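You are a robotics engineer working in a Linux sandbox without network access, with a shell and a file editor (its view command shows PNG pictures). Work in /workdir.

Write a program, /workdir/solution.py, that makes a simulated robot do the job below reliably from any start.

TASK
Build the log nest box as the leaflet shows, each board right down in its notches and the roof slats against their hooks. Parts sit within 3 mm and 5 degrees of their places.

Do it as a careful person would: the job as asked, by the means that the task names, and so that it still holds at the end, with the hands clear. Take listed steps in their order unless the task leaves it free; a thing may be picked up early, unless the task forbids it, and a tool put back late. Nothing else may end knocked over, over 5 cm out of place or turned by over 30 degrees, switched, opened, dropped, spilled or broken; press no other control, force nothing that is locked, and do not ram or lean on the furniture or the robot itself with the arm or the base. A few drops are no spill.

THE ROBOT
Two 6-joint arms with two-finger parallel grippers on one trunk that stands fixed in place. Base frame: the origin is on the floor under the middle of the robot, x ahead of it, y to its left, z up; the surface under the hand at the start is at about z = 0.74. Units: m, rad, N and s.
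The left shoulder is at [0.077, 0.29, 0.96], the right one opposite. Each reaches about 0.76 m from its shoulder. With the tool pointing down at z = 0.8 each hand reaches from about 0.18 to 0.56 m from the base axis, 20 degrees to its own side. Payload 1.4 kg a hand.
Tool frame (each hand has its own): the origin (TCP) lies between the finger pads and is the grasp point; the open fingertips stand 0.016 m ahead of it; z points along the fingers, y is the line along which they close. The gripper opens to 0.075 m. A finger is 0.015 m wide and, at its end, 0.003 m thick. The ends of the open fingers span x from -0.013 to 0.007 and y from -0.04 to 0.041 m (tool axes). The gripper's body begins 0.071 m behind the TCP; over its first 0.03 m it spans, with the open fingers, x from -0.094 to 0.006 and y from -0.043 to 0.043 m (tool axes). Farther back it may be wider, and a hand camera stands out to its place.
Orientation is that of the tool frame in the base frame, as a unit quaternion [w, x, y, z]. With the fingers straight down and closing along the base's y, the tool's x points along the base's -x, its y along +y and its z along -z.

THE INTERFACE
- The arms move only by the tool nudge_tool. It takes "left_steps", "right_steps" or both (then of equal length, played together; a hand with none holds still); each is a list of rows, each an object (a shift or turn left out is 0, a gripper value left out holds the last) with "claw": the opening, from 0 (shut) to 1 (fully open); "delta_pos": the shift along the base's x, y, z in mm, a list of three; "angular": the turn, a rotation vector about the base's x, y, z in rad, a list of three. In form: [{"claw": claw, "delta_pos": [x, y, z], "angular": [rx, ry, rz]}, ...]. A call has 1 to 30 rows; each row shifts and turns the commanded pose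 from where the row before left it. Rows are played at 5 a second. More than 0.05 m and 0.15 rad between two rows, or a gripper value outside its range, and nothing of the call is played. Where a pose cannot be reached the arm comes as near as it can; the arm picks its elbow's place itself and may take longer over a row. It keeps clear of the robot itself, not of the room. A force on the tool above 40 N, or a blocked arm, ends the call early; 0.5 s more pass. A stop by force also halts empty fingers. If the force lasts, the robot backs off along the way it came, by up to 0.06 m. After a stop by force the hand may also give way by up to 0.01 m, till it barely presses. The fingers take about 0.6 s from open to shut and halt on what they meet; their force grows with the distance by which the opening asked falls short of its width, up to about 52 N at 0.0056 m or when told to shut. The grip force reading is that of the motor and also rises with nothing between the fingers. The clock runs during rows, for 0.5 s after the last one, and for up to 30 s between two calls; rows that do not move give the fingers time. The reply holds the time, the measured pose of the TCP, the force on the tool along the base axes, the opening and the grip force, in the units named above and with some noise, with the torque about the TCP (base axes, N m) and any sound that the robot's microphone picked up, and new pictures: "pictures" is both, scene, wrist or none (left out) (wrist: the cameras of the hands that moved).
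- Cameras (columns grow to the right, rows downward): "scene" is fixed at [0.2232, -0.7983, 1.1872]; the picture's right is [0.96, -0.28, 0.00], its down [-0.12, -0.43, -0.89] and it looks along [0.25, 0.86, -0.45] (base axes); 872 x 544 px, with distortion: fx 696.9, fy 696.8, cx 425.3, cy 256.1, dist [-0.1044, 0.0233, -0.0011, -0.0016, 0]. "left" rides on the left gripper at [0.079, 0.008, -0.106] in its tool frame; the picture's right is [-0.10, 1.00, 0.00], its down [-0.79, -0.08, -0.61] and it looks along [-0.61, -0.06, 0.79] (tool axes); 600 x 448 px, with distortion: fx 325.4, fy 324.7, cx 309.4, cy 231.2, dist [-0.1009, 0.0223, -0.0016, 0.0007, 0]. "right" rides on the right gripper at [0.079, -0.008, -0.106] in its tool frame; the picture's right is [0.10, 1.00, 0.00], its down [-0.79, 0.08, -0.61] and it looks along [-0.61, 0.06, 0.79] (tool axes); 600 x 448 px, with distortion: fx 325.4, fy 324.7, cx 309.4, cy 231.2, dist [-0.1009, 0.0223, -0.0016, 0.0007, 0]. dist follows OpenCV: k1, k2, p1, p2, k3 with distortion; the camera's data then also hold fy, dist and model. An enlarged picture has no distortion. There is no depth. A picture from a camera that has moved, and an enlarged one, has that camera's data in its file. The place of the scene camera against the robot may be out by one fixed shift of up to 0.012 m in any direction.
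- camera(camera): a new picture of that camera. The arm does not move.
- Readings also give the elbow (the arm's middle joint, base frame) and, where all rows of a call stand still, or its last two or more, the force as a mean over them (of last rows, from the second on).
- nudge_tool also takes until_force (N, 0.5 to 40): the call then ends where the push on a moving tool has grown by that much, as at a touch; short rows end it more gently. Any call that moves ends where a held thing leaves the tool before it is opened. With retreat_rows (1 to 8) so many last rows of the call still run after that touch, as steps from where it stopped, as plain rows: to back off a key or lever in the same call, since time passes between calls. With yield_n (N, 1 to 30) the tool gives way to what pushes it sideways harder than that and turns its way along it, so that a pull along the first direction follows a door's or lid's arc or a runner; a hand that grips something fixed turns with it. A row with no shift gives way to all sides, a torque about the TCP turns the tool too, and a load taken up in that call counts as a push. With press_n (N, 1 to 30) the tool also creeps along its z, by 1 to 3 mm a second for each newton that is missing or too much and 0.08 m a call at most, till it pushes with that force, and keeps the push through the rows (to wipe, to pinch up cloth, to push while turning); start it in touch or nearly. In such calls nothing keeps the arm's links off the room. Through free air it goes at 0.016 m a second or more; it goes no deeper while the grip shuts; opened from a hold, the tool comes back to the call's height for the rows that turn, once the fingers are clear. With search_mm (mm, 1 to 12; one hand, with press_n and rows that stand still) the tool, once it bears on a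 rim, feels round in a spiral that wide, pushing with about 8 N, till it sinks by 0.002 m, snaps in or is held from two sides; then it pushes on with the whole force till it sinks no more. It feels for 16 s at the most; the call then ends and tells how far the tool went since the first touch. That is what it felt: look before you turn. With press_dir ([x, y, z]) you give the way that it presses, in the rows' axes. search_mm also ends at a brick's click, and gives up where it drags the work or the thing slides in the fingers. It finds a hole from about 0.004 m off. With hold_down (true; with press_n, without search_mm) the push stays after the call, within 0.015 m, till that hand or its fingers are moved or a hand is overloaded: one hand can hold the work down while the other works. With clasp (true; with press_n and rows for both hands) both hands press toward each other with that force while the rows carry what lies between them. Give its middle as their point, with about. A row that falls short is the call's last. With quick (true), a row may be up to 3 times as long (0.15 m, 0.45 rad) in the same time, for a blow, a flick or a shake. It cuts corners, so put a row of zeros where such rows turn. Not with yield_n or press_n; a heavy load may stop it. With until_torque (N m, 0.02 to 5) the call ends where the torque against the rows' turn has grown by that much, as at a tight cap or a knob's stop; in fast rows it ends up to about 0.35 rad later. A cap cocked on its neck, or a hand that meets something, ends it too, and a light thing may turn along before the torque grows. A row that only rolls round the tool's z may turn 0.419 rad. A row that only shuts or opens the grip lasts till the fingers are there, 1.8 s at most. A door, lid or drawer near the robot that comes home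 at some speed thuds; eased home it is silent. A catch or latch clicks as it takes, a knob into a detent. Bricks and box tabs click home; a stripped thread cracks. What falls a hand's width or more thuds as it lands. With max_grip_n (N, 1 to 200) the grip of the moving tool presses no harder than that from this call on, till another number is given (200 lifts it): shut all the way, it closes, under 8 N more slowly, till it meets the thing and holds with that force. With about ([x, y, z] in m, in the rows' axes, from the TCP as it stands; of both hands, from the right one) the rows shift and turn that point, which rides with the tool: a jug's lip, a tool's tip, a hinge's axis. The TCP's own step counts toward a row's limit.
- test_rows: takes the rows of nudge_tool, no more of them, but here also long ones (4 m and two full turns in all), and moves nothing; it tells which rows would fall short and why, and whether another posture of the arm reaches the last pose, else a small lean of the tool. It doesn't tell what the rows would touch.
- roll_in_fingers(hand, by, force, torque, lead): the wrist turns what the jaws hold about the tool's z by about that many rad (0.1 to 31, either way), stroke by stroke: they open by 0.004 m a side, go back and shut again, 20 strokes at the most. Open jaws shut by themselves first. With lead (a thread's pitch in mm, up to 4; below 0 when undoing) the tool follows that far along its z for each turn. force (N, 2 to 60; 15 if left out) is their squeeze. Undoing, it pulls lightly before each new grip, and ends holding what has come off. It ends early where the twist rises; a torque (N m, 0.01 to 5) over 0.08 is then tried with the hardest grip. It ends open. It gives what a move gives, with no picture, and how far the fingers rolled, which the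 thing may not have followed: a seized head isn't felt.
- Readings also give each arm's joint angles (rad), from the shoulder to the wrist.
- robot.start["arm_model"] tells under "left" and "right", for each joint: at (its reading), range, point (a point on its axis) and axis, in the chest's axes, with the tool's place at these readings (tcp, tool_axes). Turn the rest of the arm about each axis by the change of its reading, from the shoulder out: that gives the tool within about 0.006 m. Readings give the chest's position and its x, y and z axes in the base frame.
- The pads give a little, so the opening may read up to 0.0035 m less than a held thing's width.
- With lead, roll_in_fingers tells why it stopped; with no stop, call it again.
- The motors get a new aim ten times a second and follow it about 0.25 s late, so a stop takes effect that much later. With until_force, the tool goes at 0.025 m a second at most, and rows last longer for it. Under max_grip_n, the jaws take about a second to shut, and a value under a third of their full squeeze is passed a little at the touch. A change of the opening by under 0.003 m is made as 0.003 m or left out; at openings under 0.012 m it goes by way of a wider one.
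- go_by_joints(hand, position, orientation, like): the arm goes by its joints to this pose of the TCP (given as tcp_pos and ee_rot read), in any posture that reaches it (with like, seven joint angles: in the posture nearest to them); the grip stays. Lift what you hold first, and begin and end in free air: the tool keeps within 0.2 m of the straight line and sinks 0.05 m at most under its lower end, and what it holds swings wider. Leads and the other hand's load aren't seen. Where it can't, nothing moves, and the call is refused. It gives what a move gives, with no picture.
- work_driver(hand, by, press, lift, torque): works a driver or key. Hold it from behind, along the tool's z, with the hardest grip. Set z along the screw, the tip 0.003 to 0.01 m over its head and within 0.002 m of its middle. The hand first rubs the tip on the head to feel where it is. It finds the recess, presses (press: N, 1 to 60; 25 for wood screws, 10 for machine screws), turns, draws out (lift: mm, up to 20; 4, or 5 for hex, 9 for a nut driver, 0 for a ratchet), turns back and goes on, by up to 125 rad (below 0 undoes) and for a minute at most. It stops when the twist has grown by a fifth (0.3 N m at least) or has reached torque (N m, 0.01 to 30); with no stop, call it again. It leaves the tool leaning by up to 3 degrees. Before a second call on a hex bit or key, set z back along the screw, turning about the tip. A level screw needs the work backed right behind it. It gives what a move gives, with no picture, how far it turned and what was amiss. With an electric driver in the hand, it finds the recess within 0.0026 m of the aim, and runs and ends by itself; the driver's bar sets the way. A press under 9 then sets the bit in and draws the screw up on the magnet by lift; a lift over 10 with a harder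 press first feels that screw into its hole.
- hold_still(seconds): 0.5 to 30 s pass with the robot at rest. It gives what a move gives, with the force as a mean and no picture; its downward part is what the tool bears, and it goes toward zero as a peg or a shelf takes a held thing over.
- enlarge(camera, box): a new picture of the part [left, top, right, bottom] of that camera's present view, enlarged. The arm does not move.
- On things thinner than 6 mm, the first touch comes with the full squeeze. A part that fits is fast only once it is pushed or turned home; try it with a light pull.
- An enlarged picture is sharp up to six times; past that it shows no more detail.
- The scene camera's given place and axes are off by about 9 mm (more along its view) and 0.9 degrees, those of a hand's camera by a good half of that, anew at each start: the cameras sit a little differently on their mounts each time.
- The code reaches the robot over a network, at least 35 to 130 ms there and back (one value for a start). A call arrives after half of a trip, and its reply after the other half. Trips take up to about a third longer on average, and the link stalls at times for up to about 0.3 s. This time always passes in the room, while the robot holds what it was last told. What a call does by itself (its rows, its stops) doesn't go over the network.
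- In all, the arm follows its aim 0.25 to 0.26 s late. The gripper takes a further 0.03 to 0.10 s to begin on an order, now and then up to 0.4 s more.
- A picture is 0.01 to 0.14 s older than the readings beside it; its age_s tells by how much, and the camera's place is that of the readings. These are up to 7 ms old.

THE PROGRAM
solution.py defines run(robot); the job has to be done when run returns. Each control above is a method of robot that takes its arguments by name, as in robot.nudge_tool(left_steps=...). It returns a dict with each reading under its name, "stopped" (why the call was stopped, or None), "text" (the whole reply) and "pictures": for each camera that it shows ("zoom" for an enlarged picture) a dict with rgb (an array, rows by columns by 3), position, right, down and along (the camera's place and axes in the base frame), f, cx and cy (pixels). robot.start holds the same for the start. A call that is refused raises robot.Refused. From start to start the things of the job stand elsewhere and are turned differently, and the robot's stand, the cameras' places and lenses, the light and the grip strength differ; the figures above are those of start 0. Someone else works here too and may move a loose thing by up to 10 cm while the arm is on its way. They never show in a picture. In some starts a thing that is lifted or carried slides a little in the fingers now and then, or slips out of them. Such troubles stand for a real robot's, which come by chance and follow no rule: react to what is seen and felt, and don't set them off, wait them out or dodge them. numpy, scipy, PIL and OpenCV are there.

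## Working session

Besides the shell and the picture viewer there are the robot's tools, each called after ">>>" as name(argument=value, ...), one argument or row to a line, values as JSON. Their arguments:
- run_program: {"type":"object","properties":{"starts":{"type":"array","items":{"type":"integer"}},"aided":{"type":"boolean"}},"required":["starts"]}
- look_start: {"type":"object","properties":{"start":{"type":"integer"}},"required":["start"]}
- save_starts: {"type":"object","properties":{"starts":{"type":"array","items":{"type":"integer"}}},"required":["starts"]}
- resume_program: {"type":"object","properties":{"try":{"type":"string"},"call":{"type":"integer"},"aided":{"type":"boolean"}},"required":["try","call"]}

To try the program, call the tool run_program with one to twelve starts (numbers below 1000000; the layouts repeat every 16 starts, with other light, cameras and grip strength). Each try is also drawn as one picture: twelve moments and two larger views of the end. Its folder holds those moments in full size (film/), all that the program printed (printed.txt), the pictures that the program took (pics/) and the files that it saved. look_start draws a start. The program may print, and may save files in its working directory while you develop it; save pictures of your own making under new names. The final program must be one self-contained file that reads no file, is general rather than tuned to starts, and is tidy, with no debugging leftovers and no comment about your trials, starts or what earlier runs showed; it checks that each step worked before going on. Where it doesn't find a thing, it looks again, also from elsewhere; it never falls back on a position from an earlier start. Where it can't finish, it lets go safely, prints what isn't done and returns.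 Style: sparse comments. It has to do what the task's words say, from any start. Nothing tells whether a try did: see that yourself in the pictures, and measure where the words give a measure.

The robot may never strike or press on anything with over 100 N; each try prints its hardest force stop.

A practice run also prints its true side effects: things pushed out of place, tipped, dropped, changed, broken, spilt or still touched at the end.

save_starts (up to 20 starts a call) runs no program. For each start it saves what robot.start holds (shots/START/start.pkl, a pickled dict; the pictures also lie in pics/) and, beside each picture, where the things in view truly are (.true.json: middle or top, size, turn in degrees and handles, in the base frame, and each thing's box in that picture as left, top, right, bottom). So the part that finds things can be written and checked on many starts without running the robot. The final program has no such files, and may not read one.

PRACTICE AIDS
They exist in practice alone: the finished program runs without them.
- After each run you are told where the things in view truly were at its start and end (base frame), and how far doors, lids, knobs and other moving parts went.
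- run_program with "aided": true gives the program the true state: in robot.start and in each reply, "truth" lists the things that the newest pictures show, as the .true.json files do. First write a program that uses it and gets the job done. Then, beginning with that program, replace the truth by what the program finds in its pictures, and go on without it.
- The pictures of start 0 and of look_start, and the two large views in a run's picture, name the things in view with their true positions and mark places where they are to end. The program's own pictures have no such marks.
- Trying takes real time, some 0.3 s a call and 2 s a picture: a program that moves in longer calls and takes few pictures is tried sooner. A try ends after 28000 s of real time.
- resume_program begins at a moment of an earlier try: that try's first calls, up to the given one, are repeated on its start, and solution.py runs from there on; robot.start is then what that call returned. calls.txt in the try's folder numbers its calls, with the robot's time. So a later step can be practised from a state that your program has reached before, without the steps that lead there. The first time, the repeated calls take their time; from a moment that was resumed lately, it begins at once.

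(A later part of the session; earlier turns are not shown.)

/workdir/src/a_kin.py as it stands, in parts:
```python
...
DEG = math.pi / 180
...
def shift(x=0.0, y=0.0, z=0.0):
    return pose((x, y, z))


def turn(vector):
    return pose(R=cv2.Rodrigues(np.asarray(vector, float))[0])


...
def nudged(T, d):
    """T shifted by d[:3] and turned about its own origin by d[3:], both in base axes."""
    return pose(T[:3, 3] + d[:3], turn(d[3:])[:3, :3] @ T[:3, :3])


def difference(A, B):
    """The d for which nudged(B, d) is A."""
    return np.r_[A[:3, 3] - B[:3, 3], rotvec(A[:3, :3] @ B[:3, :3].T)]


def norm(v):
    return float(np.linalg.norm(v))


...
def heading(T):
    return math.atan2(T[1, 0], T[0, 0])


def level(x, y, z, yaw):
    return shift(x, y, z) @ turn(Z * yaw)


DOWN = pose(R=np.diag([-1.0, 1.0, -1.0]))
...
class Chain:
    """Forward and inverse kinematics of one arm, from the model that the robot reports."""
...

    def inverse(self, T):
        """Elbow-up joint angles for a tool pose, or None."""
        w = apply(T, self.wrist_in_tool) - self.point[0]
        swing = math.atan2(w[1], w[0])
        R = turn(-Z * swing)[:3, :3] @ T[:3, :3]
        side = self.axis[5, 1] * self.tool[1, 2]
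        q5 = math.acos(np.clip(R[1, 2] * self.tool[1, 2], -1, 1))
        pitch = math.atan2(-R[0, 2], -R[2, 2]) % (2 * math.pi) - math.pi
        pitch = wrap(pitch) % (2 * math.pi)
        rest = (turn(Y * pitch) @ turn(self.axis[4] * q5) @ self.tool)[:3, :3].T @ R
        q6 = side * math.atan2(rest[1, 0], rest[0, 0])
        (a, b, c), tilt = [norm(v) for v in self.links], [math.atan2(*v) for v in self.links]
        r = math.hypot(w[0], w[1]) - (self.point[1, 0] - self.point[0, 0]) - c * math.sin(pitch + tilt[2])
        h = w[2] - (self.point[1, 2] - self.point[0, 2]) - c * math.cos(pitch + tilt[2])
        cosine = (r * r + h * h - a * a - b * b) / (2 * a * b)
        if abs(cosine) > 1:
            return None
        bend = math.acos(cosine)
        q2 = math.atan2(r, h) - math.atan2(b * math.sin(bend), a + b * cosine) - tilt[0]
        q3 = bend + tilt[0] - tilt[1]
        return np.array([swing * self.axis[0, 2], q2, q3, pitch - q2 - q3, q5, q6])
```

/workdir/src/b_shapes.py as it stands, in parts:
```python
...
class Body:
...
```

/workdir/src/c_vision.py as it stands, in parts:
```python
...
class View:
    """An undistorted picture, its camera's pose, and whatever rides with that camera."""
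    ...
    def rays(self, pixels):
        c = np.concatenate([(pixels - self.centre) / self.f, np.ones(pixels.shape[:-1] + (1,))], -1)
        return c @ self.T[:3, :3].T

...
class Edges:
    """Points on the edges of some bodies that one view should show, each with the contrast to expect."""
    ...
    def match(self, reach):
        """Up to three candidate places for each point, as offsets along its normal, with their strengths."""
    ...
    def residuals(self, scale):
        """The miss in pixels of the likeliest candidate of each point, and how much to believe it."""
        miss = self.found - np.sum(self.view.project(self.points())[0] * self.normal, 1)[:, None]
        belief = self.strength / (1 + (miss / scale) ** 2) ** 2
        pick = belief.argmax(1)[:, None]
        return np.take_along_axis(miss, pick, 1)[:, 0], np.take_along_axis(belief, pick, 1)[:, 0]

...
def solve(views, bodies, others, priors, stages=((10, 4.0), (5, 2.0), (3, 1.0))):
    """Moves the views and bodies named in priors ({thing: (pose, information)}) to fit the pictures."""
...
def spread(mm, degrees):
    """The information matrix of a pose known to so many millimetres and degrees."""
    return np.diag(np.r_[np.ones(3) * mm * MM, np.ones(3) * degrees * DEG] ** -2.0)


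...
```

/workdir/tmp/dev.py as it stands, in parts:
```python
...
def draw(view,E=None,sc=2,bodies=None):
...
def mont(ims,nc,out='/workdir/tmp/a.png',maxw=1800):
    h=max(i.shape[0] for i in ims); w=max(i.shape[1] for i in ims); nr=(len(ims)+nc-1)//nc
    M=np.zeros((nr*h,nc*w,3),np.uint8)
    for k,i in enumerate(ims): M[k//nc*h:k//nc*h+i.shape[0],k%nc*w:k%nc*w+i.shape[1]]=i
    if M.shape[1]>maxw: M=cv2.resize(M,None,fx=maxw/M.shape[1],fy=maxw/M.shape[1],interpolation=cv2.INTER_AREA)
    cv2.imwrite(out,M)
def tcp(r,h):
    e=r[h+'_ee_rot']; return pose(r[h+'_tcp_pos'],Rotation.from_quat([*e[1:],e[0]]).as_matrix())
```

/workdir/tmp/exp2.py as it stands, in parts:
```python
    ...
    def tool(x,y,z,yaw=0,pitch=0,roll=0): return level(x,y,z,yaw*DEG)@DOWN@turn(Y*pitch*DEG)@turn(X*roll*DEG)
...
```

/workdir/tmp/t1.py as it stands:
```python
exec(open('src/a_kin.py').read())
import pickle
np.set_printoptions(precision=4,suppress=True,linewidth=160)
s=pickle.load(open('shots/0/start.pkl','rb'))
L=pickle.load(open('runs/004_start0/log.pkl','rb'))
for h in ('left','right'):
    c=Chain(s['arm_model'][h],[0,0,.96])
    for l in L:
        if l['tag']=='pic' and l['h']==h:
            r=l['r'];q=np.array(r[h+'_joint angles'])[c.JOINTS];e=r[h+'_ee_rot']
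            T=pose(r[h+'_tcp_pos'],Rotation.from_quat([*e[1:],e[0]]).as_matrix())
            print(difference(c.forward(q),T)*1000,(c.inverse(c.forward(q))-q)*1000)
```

```bash
cd /workdir; cat > tmp/t6.py <<'E'
exec(open('/workdir/tmp/dev.py').read())
L=pickle.load(open('runs/005_start0/log.pkl','rb'))
s0=pickle.load(open('shots/0/start.pkl','rb'))
c=Chain(s0['arm_model']['left'],[0,0,.96])
import matplotlib
E
cat > tmp/t6.py <<'E'
exec(open('/workdir/tmp/dev.py').read())
L=pickle.load(open('runs/005_start0/log.pkl','rb'))
s0=pickle.load(open('shots/0/start.pkl','rb'))
c=Chain(s0['arm_model']['left'],s0['chest position'])
np.set_printoptions(precision=1)
prev=None
for i,l in enumerate(L):
    if l['tag'] in('rand','dith1','dith2','hold'):
        q=np.array(l['r']['left_joint angles'])[c.JOINTS]; qc=c.inverse(l['cmd'])
        f=lambda a:' '.join('%5.1f'%x for x in a)
        if prev is not None: print(l['tag'],f((qc-prev)*1000),'|',f((q-qc)*1000),'|',f(difference(tcp(l['r'],'left'),l['cmd'])[:3]*1000))
        prev=q
mont([l['pic']['rgb'][...,::-1] for l in L if l['tag'] in('finger','fingerz')][:7]+[l['pic']['rgb'][...,::-1] for l in L if l['tag']=='pic'],4)
print([l['r'][l['h']+'_finger_gap'] for l in L if l['tag']=='finger'])
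E
python3 tmp/t6.py
```

```text
rand   2.8   4.6   4.9  23.0   4.4 -19.3 |  -0.8  -4.6   7.1  -2.0  -4.4  -0.7 |  -0.7   0.7   0.0
rand   6.8 -12.1  -2.6 -16.2   5.5  13.6 |  -6.8   3.1  13.6  -6.8  -3.5  -4.6 |  -0.7   3.2  -3.7
rand  -6.6   6.3 -30.4   5.6  -1.1   7.2 |   1.6  -7.3  14.4  -5.6   3.1  -0.2 |  -1.9   0.9  -0.2
rand   6.0   6.3   8.8  26.1  -2.7   0.2 |  -1.0  -5.3  -1.8  -3.1   0.7  -0.2 |   1.6  -1.2   2.3
rand   2.8   5.5 -18.9  -3.1  -4.6  -7.9 |  -0.8  -5.5   9.9  -0.9  -0.4   4.9 |  -1.3   1.8   0.0
rand  -4.1  17.5   9.3  -7.8   1.5  -4.6 |  -1.9  -4.5   1.7  -0.2  -3.5   2.6 |   0.5   0.2   1.5
rand   4.5  -8.8 -14.7  13.0  -4.8   4.6 |  -0.5   6.8   5.7  -1.0   2.8  -2.6 |  -0.8   1.9  -3.1
rand -11.7   5.1   3.8 -14.7  12.8 -11.0 |  -0.3  -2.1   1.2   2.7  -5.8   2.0 |  -1.1  -0.1   1.1
rand   6.3 -14.3  -9.3  10.7  -9.7  -2.1 |  -1.3   9.3   7.3  -2.7   2.7   4.1 |  -1.3   2.7  -4.9
rand   2.9  -8.1 -15.9  -2.5  -1.0  10.8 |  -4.9   6.1   3.9   4.5   0.0  -7.8 |  -0.8   2.9  -2.9
rand   0.0  11.7   2.6 -15.9   7.9  13.9 |  -3.0  -7.7   4.4   1.9  -0.9  -2.9 |  -0.2   1.5   2.4
rand   8.8   8.0  -1.1   5.8   0.7   4.5 |  -1.8  -6.0   1.1  -0.8  -0.7  -3.5 |   1.0   0.5   2.6
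rand  14.0  -5.8   5.1   2.5  -1.5  -1.5 |  -4.0   1.8  -0.1  -2.5   1.5   0.5 |   1.6   1.1  -0.9
rand  -8.8   4.7  -1.1  13.0 -11.4  -1.9 |  -0.2  -2.7   3.1   0.0  -1.6  -2.1 |  -0.7   0.2   0.7
rand  12.5   8.3 -19.8  -1.7  22.3   7.6 |  -3.5  -8.3  10.8  -2.3  -2.3   1.4 |  -0.8   1.8   1.2
rand -15.2   8.5  10.2   1.3  -9.7 -18.8 |  -0.8  -1.5   3.8  -1.3  -1.3   4.8 |   0.0   0.3   0.1
rand  16.5   0.3 -18.7  -5.5   0.4  12.0 |  -3.5   2.7  -2.3   7.5   3.6  -3.0 |   0.5   2.9  -0.2
rand -14.8  -7.3  10.6 -19.7   3.1 -19.0 |  -1.2   6.3 -11.6  14.7  -2.1   5.0 |  -0.7   0.2   0.2
rand  18.4 -11.6  19.2 -13.8   5.0  -3.8 |  -8.4  11.6  -9.2   6.8  -6.0   1.8 |   1.4   2.0  -2.2
rand  -1.5 -13.6  10.1   5.1  -8.0   2.4 |  -1.5   9.6  -6.1   1.9   1.0  -4.4 |   1.3   0.5  -2.2
rand  14.6 -14.5 -14.1  -8.5   6.9  11.9 |  -4.6  11.5  -3.9   4.5  -1.9  -4.9 |  -0.1   1.9  -3.0
rand   2.7  -3.4   7.8  -1.5   7.4   6.7 |  -2.7   3.4  -5.8   6.5  -5.4  -6.7 |   0.5   0.3   1.0
rand   6.3  -8.0  12.1  -2.1   6.2  -4.9 |  -2.3   6.0  -3.1   2.1  -3.2   2.9 |   0.7   0.3  -1.6
rand -11.0   7.0  -9.1   3.3  -7.2  13.6 |   2.0  -4.0   2.1   0.7   2.2  -2.6 |  -0.4   0.3   1.2
rand -24.3 -12.6 -12.2  -0.8 -11.5   4.8 |  -1.7   7.6   5.2  -1.2   2.5  -4.8 |  -0.3   1.9  -3.7
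rand  48.4 -19.5  34.1 -28.4   2.8  -8.9 |  -3.4  14.5 -12.1  11.4   1.2   4.9 |   0.8   0.7  -2.0
rand -19.3  27.9   7.7   1.0  -6.7  16.8 |   2.3  -1.9  -3.7   2.0   2.7  -0.8 |   0.7  -1.3   2.0
rand  17.3 -21.3 -17.9  32.4  -0.4 -33.2 |  -0.3   9.3   1.9  -0.4  -1.6   9.2 |  -1.1   0.2  -3.4
rand   0.2   5.7  14.3  -1.5  32.1  19.1 |  -1.2  -3.7  -3.3   1.5  -7.1  -2.1 |   0.5  -1.4   2.7
rand   0.3 -24.5 -23.1 -15.9  -3.5 -27.0 |  -0.3  17.5  -1.9   8.9  -1.5   4.0 |  -2.0   1.8  -5.6
rand -23.0  15.6  22.9 -13.5 -24.5  13.9 |  -0.0  -8.6   0.1   0.5   3.5  -2.9 |   1.1   0.1   4.0
rand   6.4 -32.4  21.0  -0.8 -12.9  15.3 |  -4.4   7.4  -4.0   2.8   5.9  -6.3 |   1.7   2.5  -2.1
rand  27.2  17.6 -29.1 -22.0  27.4 -22.6 |  -5.2  -6.6   3.1  -1.0  -5.4  -0.4 |   0.4   0.5   2.4
rand -14.9   7.2  29.0  -4.8  -3.2  27.8 |   4.9  -0.2 -10.0   4.8   0.2  -1.8 |   0.5  -2.1   2.6
rand -24.9 -10.5 -35.0  27.9 -20.8 -15.6 |   3.9   8.5  -0.0   2.1   2.8   6.6 |  -1.4   0.1  -3.1
rand  30.9  -4.3  42.5  -0.1  38.6 -20.0 |  -4.9   4.3  -0.5   2.1  -8.6   5.0 |  -0.1   0.3  -0.8
rand -35.1 -24.4  -1.7  -8.7 -12.4  -3.2 |   0.1  12.4   1.7   6.7   3.4   3.2 |  -2.0   2.3  -4.6
rand  29.9   0.0  -9.6 -15.4  -2.8  28.1 |  -4.9   1.0   6.6  -0.6  -0.2  -6.1 |   0.2   3.2  -1.5
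rand -24.1  12.0 -32.3  18.0  -0.8  16.1 |   1.1  -8.0   6.3  -4.0   0.8  -3.1 |  -0.3   0.4   1.5
dith1  12.9  13.4  14.9 -11.8   6.1 -19.3 |  -3.9  -6.4  14.1  -5.2  -3.1  -0.7 |  -0.8   2.1  -0.5
dith1  13.3   5.4 -28.8  12.3  -5.6  -4.8 |  -1.3  -0.4   6.8  -0.3  -2.4  -2.2 |  -0.9   1.0  -0.6
dith1   8.1  -2.3   1.6  -7.9  12.3  -2.6 |  -1.1   0.3   5.4   2.9  -0.3  -2.4 |  -1.5   1.6  -1.1
dith1  -4.6  -0.1   0.9  -5.0  -1.3   5.1 |  -2.4   0.1  -0.9   1.0  -0.7  -0.1 |   0.9   0.7   0.9
dith1  -4.5  -7.5  -4.3  -5.1  -7.1  -4.4 |   2.5  -2.5   7.3  -2.9   0.1   1.4 |  -1.3  -0.1  -0.7
dith1   5.1  11.2 -15.3  14.7   8.2  18.3 |   1.9  -4.2  13.3  -4.7   0.8   2.7 |  -2.2   0.6  -1.4
dith1   0.1  -4.4   3.5  10.1  -7.1  -7.3 |   1.9   0.4  -1.5   1.9  -1.9   2.3 |  -0.7  -0.7   0.1
dith1  -0.5   0.6  -0.8  -7.4  -2.3  -2.0 |  -1.5   1.4   2.8  -0.6   0.3  -2.0 |   0.1   1.2  -0.8
dith1  -5.3  -9.0 -12.3 -11.9   3.3  -4.8 |  -3.7   2.0   5.3  -2.1  -1.3  -0.2 |  -0.2   1.4  -2.1
dith1   0.7   7.8 -10.7  19.3   5.5   8.1 |  -1.7  -5.8  12.7  -5.3  -1.5   1.9 |  -0.7   1.0  -0.2
dith2  11.2   5.8 -14.3   0.8  -0.8  -1.8 |  -3.2   3.2  -6.7   7.2  -1.2  -1.2 |   0.5   1.2   0.3
hold   3.2  -3.2   6.7  -7.2   1.2   1.2 |  -4.2   3.2  -5.7   6.2  -3.2  -1.2 |   0.9   0.9   0.4
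dith2  -3.1   1.4  24.8 -13.4  -4.8  -7.5 |   1.1   3.6  -3.8   4.4  -2.2   0.5 |  -0.4  -0.3  -0.3
hold  -1.1  -3.6   3.8  -4.4   2.2  -0.5 |   1.1   3.6  -3.8   2.4  -2.2   0.5 |  -0.3  -0.5  -0.2
dith2   3.3 -11.1  -4.4  -6.9  13.3  -2.8 |  -3.3   6.1  -0.6  -3.1  -1.3  -2.2 |   1.1   0.5  -1.5
hold   3.3  -6.1   0.6   3.1   1.3   2.2 |  -3.3   4.1  -0.6  -2.1  -1.3  -2.2 |   1.0   0.6  -1.4
dith2  -7.9   4.4   0.2   9.3   4.8  -1.6 |   0.9   2.6  -3.2   3.7  -0.8   4.6 |  -0.5  -0.3   0.1
dith2   9.2 -13.3  -4.6   0.1  -9.9   0.2 |   0.8   4.3   4.6  -0.1  -2.1  -0.2 |  -1.2   0.5  -2.1
dith2   4.1  -6.9   2.1 -12.9  -1.9  11.3 |  -5.1   3.9   5.9   1.9  -7.1  -6.3 |  -1.0   2.6  -2.0
dith2   2.0   3.3 -11.7   8.8   4.0   2.9 |  -4.0   1.7  -7.3   3.2  -2.0  -2.9 |   2.0   0.4   1.3
dith2   2.6   0.0  15.1 -12.9   6.7   0.1 |  -2.6   3.0  -1.1   0.9   0.3  -1.1 |   0.3   1.0  -0.9
dith2  -3.9   4.0   7.4   0.6   6.6   3.6 |  -3.1   0.0   3.6   1.4  -1.6  -0.6 |   0.1   1.5  -0.4
dith2  -2.0 -13.6  -7.8  13.6  -3.4  -8.6 |  -2.0   2.6  -1.2   3.4   1.4  -3.4 |  -0.2   1.1  -0.3
[0.0749, 0.0448, 0.0232, 0.0122, 0.0, 0.0749, 0.0448, 0.0232, 0.0122, 0.0]
```

View /workdir/tmp/a.png

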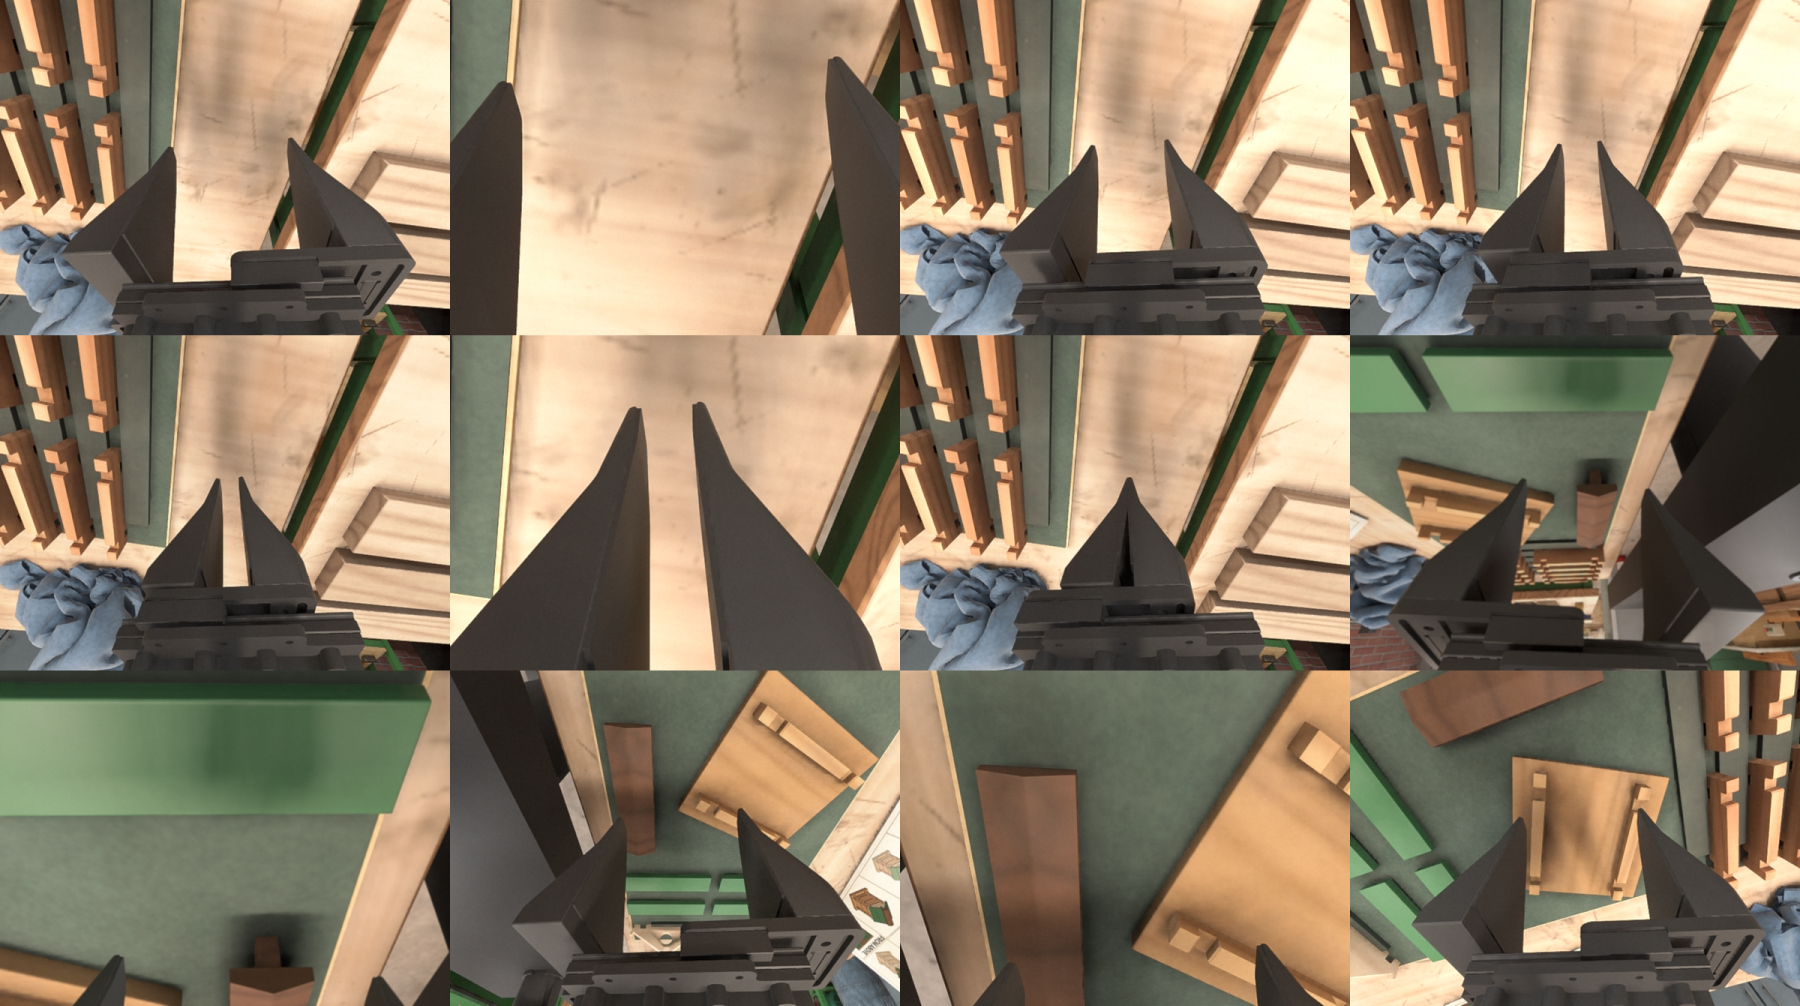

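```bash
cd /workdir
cat > tmp/t7.py <<'E'
exec(open('/workdir/tmp/dev.py').read())
D='runs/003_start0/pics/'
a=cv2.imread(D+'005_zoom.png')[255:345,570:680]; b=cv2.imread(D+'005_zoom.png')[265:355,395:505]; c=cv2.imread(D+'004_zoom.png')[300:390,550:690]; d=cv2.imread(D+'006_zoom.png')[45:165,160:340]
e=cv2.imread(D+'008_zoom.png')[320:530,90:360]; e=(255*(e/255.)**.5).astype(np.uint8)
f=cv2.imread(D+'009_zoom.png')[60:220,0:240]; f=(255*(f/255.)**.5).astype(np.uint8)
mont([cv2.resize(i,(560,int(560*i.shape[0]/i.shape[1])),interpolation=cv2.INTER_CUBIC) for i in (a,b,c,d,e,f)],3)
E
python3 tmp/t7.py
```

```text
(no output)
```

View /workdir/tmp/a.png

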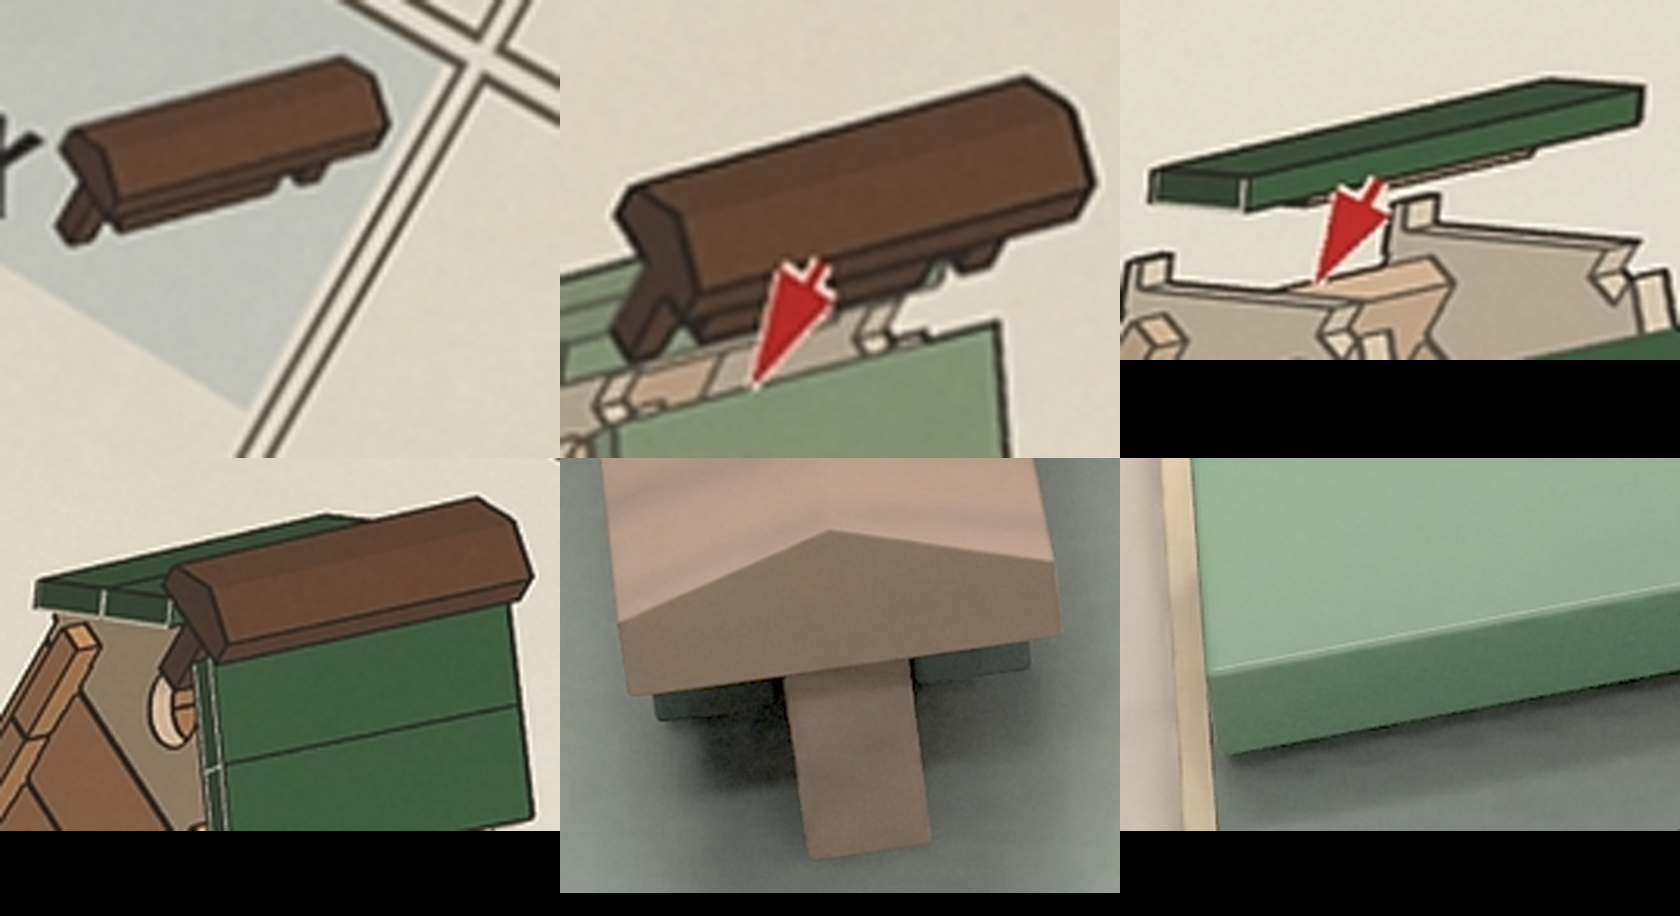

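```bash
cd /workdir; cat > tmp/t8.py <<'E'
exec(open('/workdir/tmp/dev.py').read())
D='runs/003_start0/pics/'
q=np.array([-0.01501894,-0.000872,-0.01651583,0.00065471,0.00835276,0.00567148])
B=[Body(FLOOR,level(.393,.032,.75,-26*DEG))]+[Body(BOARD,level(x,y+.045*k,.7698,0)) for x,y in((.27,.191),(.442,.19)) for k in range(5)]+[Body(GABLE,level(.272,-.329,.75,0)),Body(GABLE,level(.44,-.33,.75,0))]+[Body(SLAT,level(x,y,.754,0)) for x,y in((.271,-.159),(.441,-.16),(.271,-.239),(.441,-.24))]
V={}
for i in range(7,13):
    j=json.load(open(D+'%03d_zoom.json'%i)); j['rgb']=cv2.imread(D+'%03d_zoom.png'%i)[...,::-1].copy()
    V[i]=v=View(j); v.T=nudged(v.T,np.r_[q[3:],q[:3]])
T0=V[7].T.copy()
from scipy.optimize import least_squares
for reach,sc in ((20,8),(10,4),(5,2),(4,1.5)):
    S=[Edges(v,B,[],12) for v in V.values()]
    for e in S: e.match(reach)
    for it in range(3):
        W=[e.residuals(sc)[1] for e in S]
        def f(x):
            for v in V.values(): v.T=nudged(T0,x)
            return np.concatenate([e.residuals(sc)[0]*np.sqrt(w) for e,w in zip(S,W)])
        x=least_squares(f,difference(V[7].T,T0),x_scale=1e-3).x; f(x)
print(x*1000)
B0=[b.T.copy() for b in B]
solve(list(V.values()),B,[],{b:(b.T,spread([1,1,.05],[.05,.05,.5])) for b in B},((6,2),(4,1.5),(3,1)))
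for b,t in zip(B,B0): print(b.shape.name,difference(b.T,t)*1000)
v=V[8]
def hit(p,n,d):
    r=v.rays(np.array(p,float)); return v.T[:3,3]+r*(d-v.T[:3,3]@n)/(r@n)
a,b=hit((211,513),Z,.75),hit((268,506),Z,.75);print(a*1000,b*1000)
y=(a[1]+b[1])/2
for p in [(123,433),(118,399),(221,355),(328,371),(331,405),(199,425),(257,417)]: print(p,hit(p,Y,y)*1000)
z=hit((221,355),Y,y)[2]; print(hit((172,42),Z,z)*1000)
mont([draw(V[i],Edges(V[i],B,[],8),1) for i in (7,9,10,12)],2)
E
python3 tmp/t8.py
```

```text
[ 1.31 -1.41 -1.53  3.88  2.62  0.26]
floor [ 0.06 -0.99 -0.02  0.52 -0.46 -4.52]
wall board [-0.05  0.14  0.02  0.22  0.22 -4.71]
wall board [ 0.02  0.1   0.    0.18  0.12 -5.19]
wall board [ 0.    0.06  0.    0.17  0.14 -5.4 ]
wall board [-0.02  0.01  0.    0.2   0.14 -5.42]
wall board [-0.02 -0.11  0.    0.13  0.17 -5.34]
wall board [ 0.03  0.32 -0.01  0.29  0.62 -2.46]
wall board [ 0.05  0.2  -0.    0.2   0.37 -4.31]
wall board [ 0.02  0.12 -0.    0.2   0.38 -4.48]
wall board [ 0.   -0.01 -0.    0.13  0.34 -4.2 ]
wall board [-0.02 -0.19 -0.01  0.08  0.32 -2.85]
gable [-0.06 -0.14  0.01 -0.07  0.17 -2.29]
gable [ 0.25  0.39  0.01  0.01  0.27 -1.07]
roof slat [0. 0. 0. 0. 0. 0.]
roof slat [0. 0. 0. 0. 0. 0.]
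roof slat [-0.37 -0.27 -0.   -0.17  0.08 -4.71]
roof slat [ 0.15  0.21 -0.01 -0.2   0.32 -0.37]
[228.08 -54.82 750.  ] [239.73 -55.45 750.  ]
(123, 433) [212.87 -55.13 772.27]
(118, 399) [212.86 -55.13 780.37]
(221, 355) [234.26 -55.13 787.21]
(328, 371) [255.18 -55.13 779.94]
(331, 405) [254.98 -55.13 771.8 ]
(199, 425) [228.06 -55.13 771.58]
(257, 417) [239.81 -55.13 771.49]
[234.4  102.38 787.21]
```

View /workdir/tmp/a.png

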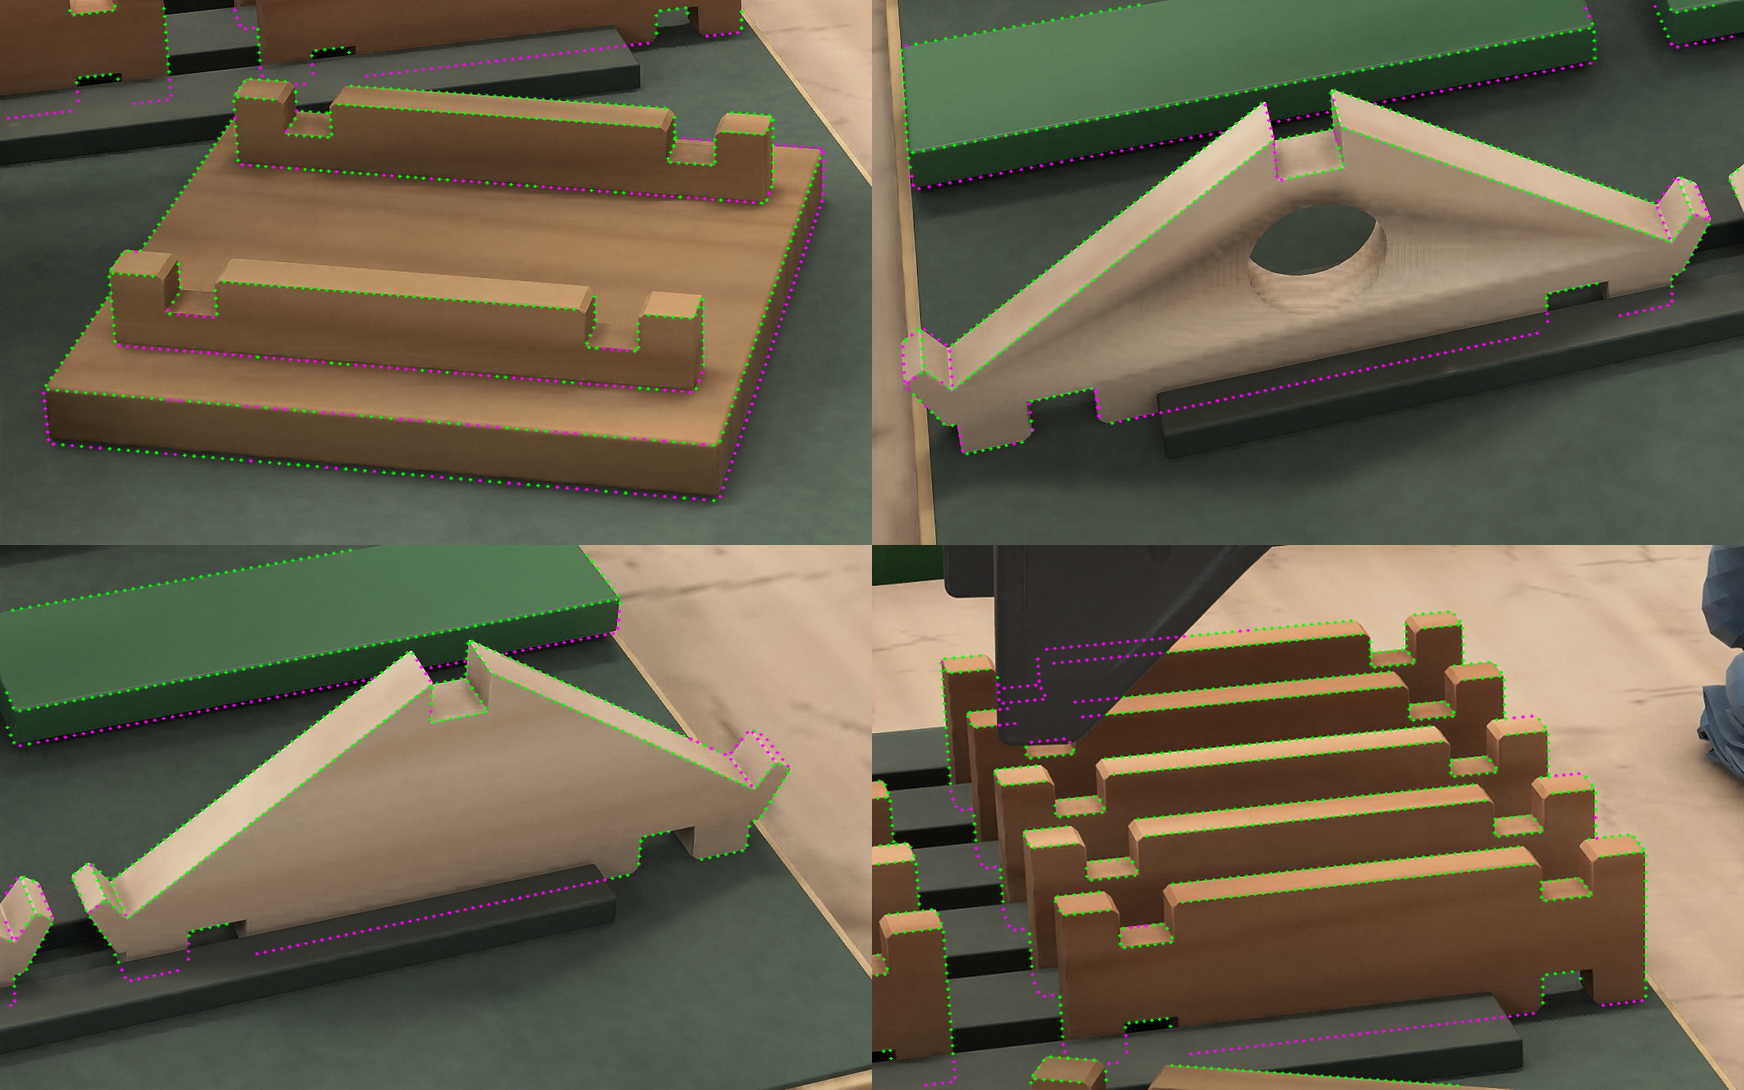

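```bash
cd /workdir
python3 - <<'E'
s=open('src/a_kin.py').read()
i=s.index("    def inverse(self, T):")
s=s[:i]+'''    def solve(self, T):
        """Elbow-up joint angles for any array of tool poses, and the slack (m) that each leaves in reach and range."""
        R = T[..., :3, :3]
        w = T[..., :3, 3] + R @ self.wrist_in_tool - self.point[0]
        swing = np.arctan2(w[..., 1], w[..., 0])
        out = np.cos(swing)[..., None] * R[..., 0, :] + np.sin(swing)[..., None] * R[..., 1, :]
        side = np.cos(swing)[..., None] * R[..., 1, :] - np.sin(swing)[..., None] * R[..., 0, :]
        sign = self.tool[1, 2]
        q5 = np.arccos(np.clip(side[..., 2] * sign, -1, 1))
        pitch = np.arctan2(out[..., 2], R[..., 2, 2]) % (2 * math.pi)
        q6 = np.arctan2(side[..., 0], side[..., 1]) * self.axis[5, 1] * sign
        (a, b, c), tilt = [norm(v) for v in self.links], [math.atan2(*v) for v in self.links]
        r = np.hypot(w[..., 0], w[..., 1]) - (self.point[1, 0] - self.point[0, 0]) - c * np.sin(pitch + tilt[2])
        h = w[..., 2] - (self.point[1, 2] - self.point[0, 2]) - c * np.cos(pitch + tilt[2])
        bend = np.arccos(np.clip((r * r + h * h - a * a - b * b) / (2 * a * b), -1, 1))
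        q2 = np.arctan2(r, h) - np.arctan2(b * np.sin(bend), a + b * np.cos(bend)) - tilt[0]
        q3 = bend + tilt[0] - tilt[1]
        q = np.stack([swing * self.axis[0, 2], q2, q3, pitch - q2 - q3, q5, q6], -1)
        return q, np.minimum(a + b - np.hypot(r, h), 0.2 * np.minimum(q - self.low, self.high - q).min(-1))

    def inverse(self, T):
        return self.solve(T)[0]

    def slack(self, T):
        return self.solve(T)[1]
'''
open('src/a_kin.py','w').write(s)
E
python3 tmp/t1.py | awk 'NR%5==0'
cat > tmp/t9.py <<'E'
exec(open('/workdir/tmp/dev.py').read())
s0=pickle.load(open('shots/0/start.pkl','rb'))
C={h:Chain(s0['arm_model'][h],[0,0,.96]) for h in ('left','right')}
def grips(z,pitches): return np.array([shift(z=z)@turn(Z*f)@DOWN@turn(Y*p*DEG) for f in (0,math.pi) for p in pitches])
PIT=(-15,0,10,20,30)
walls=[[level(s*.052,0,.115+dz,math.pi/2) for dz in (-.08,.03)] for s in (1,-1)]+[[level(0,s*.052,.095+dz,0) for dz in (-.04,.03)] for s in (1,-1)]
gab=[[level(0,s*.052,.115+dz,0) for dz in (0,.03)] for s in (1,-1)]
sl=[[turn(Z*f)@shift(.072,0,.132)@turn(Y*35*DEG)@shift(-u,0,dz)@turn(Z*math.pi/2) for dz in (0,.025)] for f in (0,math.pi) for u in (.022,.064)]
def best(c,F,jobs,G):
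    # F (n,4,4)
    J=np.array(jobs)
    T=F[:,None,None,None]@J[None,:,None]@G[None,None,:,None]
    return c.slack(T).min(-1).max(-1).min(-1)
sgn=1
print((DOWN@turn(Y*.3))[:3,2])
PIT=-np.array(PIT)
for i in range(16):
    T={t['name']:t for c in ('scene','left','right') for t in json.load(open(f'shots/{i}/pics/000_{c}.true.json'))['things']}
    f=T['nest box floor'];g=T['entrance gable'];K=level(*g['centre'][:2],0,g['yaw']*DEG)
    F=[level(*f['centre'][:2],.75,f['yaw']*DEG)]
    for x in np.arange(.07,.15,.01):
        for y in np.arange(.27,.43,.01):
            for a in np.arange(0,180,10)*DEG:
                e=.082*(abs(math.cos(a))+abs(math.sin(a)))
                if x-e>-.008 and y-e>.195 and y+e<.478: F.append(K@level(x,y,.75,a))
    F=np.array(F);out=''
    R={(h,n):best(C[h],F,j,grips(z,PIT)) for h in C for n,j,z in (('w',walls,.018),('g',gab,.055),('s',sl,.017))}
    m=np.minimum(np.minimum(R['left','w'],R['right','g']),R['right','s']);k=m.argmax()
    any_=np.min([np.maximum(R['left',n],R['right',n]) for n in 'wgs'],0)
    print(i,'now',' '.join('%s%s %4.0f'%(h[0],n,v[0]*1000) for (h,n),v in R.items()),'| best %.0f'%(m[k]*1000),F[k][:2,3],'%.0f'%(heading(F[k])/DEG),'| any %.0f'%(any_.max()*1000))
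E
python3 tmp/t9.py
```

```text
[ 0.131  -0.3728 -0.1444 -1.8601  1.2347 -2.0599] [-0.01   -0.1403  0.1967 -0.0564 -0.     -0.01  ]
[-0.4406 -0.1973 -0.1821  0.5292  0.3926  0.8212] [-0.0349 -0.1144  0.2012 -0.087   0.0004 -0.0349]
[ 0.0617 -0.0708  0.0173 -0.028   0.1641  1.6666] [ 0.0086 -0.1036  0.117  -0.0134 -0.      0.0086]
[ 0.0774 -0.1282  0.4051 -0.3146 -0.805   2.0382] [ 0.0302  0.0199 -0.0337 -0.0057  0.0024  0.0359]
[-0.3   0.   -0.96]
0 now lw   34 lg  107 ls -136 rw   13 rg  -24 rs   -9 | best 27 [ 0.37 -0.02] 110 | any 46
1 now lw   31 lg    9 ls  -98 rw   32 rg   16 rs  -59 | best 12 [ 0.4  -0.05] 103 | any 34
2 now lw  -20 lg  -39 ls  -83 rw   57 rg  110 rs -130 | best 15 [ 0.39 -0.06] 102 | any 61
3 now lw   68 lg   44 ls  -68 rw   56 rg   40 rs  -78 | best 36 [ 0.36 -0.02] 112 | any 70
4 now lw   -9 lg  -29 ls  -96 rw   71 rg   46 rs  -70 | best 2 [ 0.42 -0.06] 101 | any 44
5 now lw   22 lg   -9 ls  -41 rw   24 rg   82 rs -126 | best 14 [ 0.41 -0.03] 107 | any 30
6 now lw  -65 lg   28 ls -208 rw  -19 rg  -38 rs   29 | best 3 [ 0.43 -0.04] 103 | any 15
7 now lw   48 lg   25 ls  -74 rw   45 rg   22 rs  -68 | best 22 [ 0.39 -0.03] 108 | any 43
8 now lw  106 lg   79 ls   10 rw -117 rg -133 rs -197 | best -129 [0.44 0.16] 113 | any 73
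9 now lw   22 lg   18 ls -105 rw   47 rg   30 rs  -47 | best 22 [ 0.39 -0.04] 106 | any 43
10 now lw   -0 lg  -16 ls -100 rw   42 rg   76 rs -113 | best 14 [ 0.4  -0.05] 101 | any 39
11 now lw  -93 lg -110 ls  -63 rw   26 rg   48 rs -115 | best -28 [ 0.47 -0.05] 103 | any 17
12 now lw  -45 lg  -64 ls -125 rw   64 rg   40 rs  -63 | best -18 [ 0.42 -0.1 ] 89 | any 48
13 now lw  -56 lg  -74 ls -169 rw   85 rg   59 rs   -8 | best -31 [ 0.43 -0.13] 85 | any 58
14 now lw   14 lg  -17 ls  -71 rw  -23 rg  -42 rs -121 | best -44 [ 0.45 -0.01] 101 | any 7
15 now lw   20 lg    6 ls -100 rw   -8 rg  -27 rs  -72 | best -30 [ 0.47 -0.04] 105 | any -7
```

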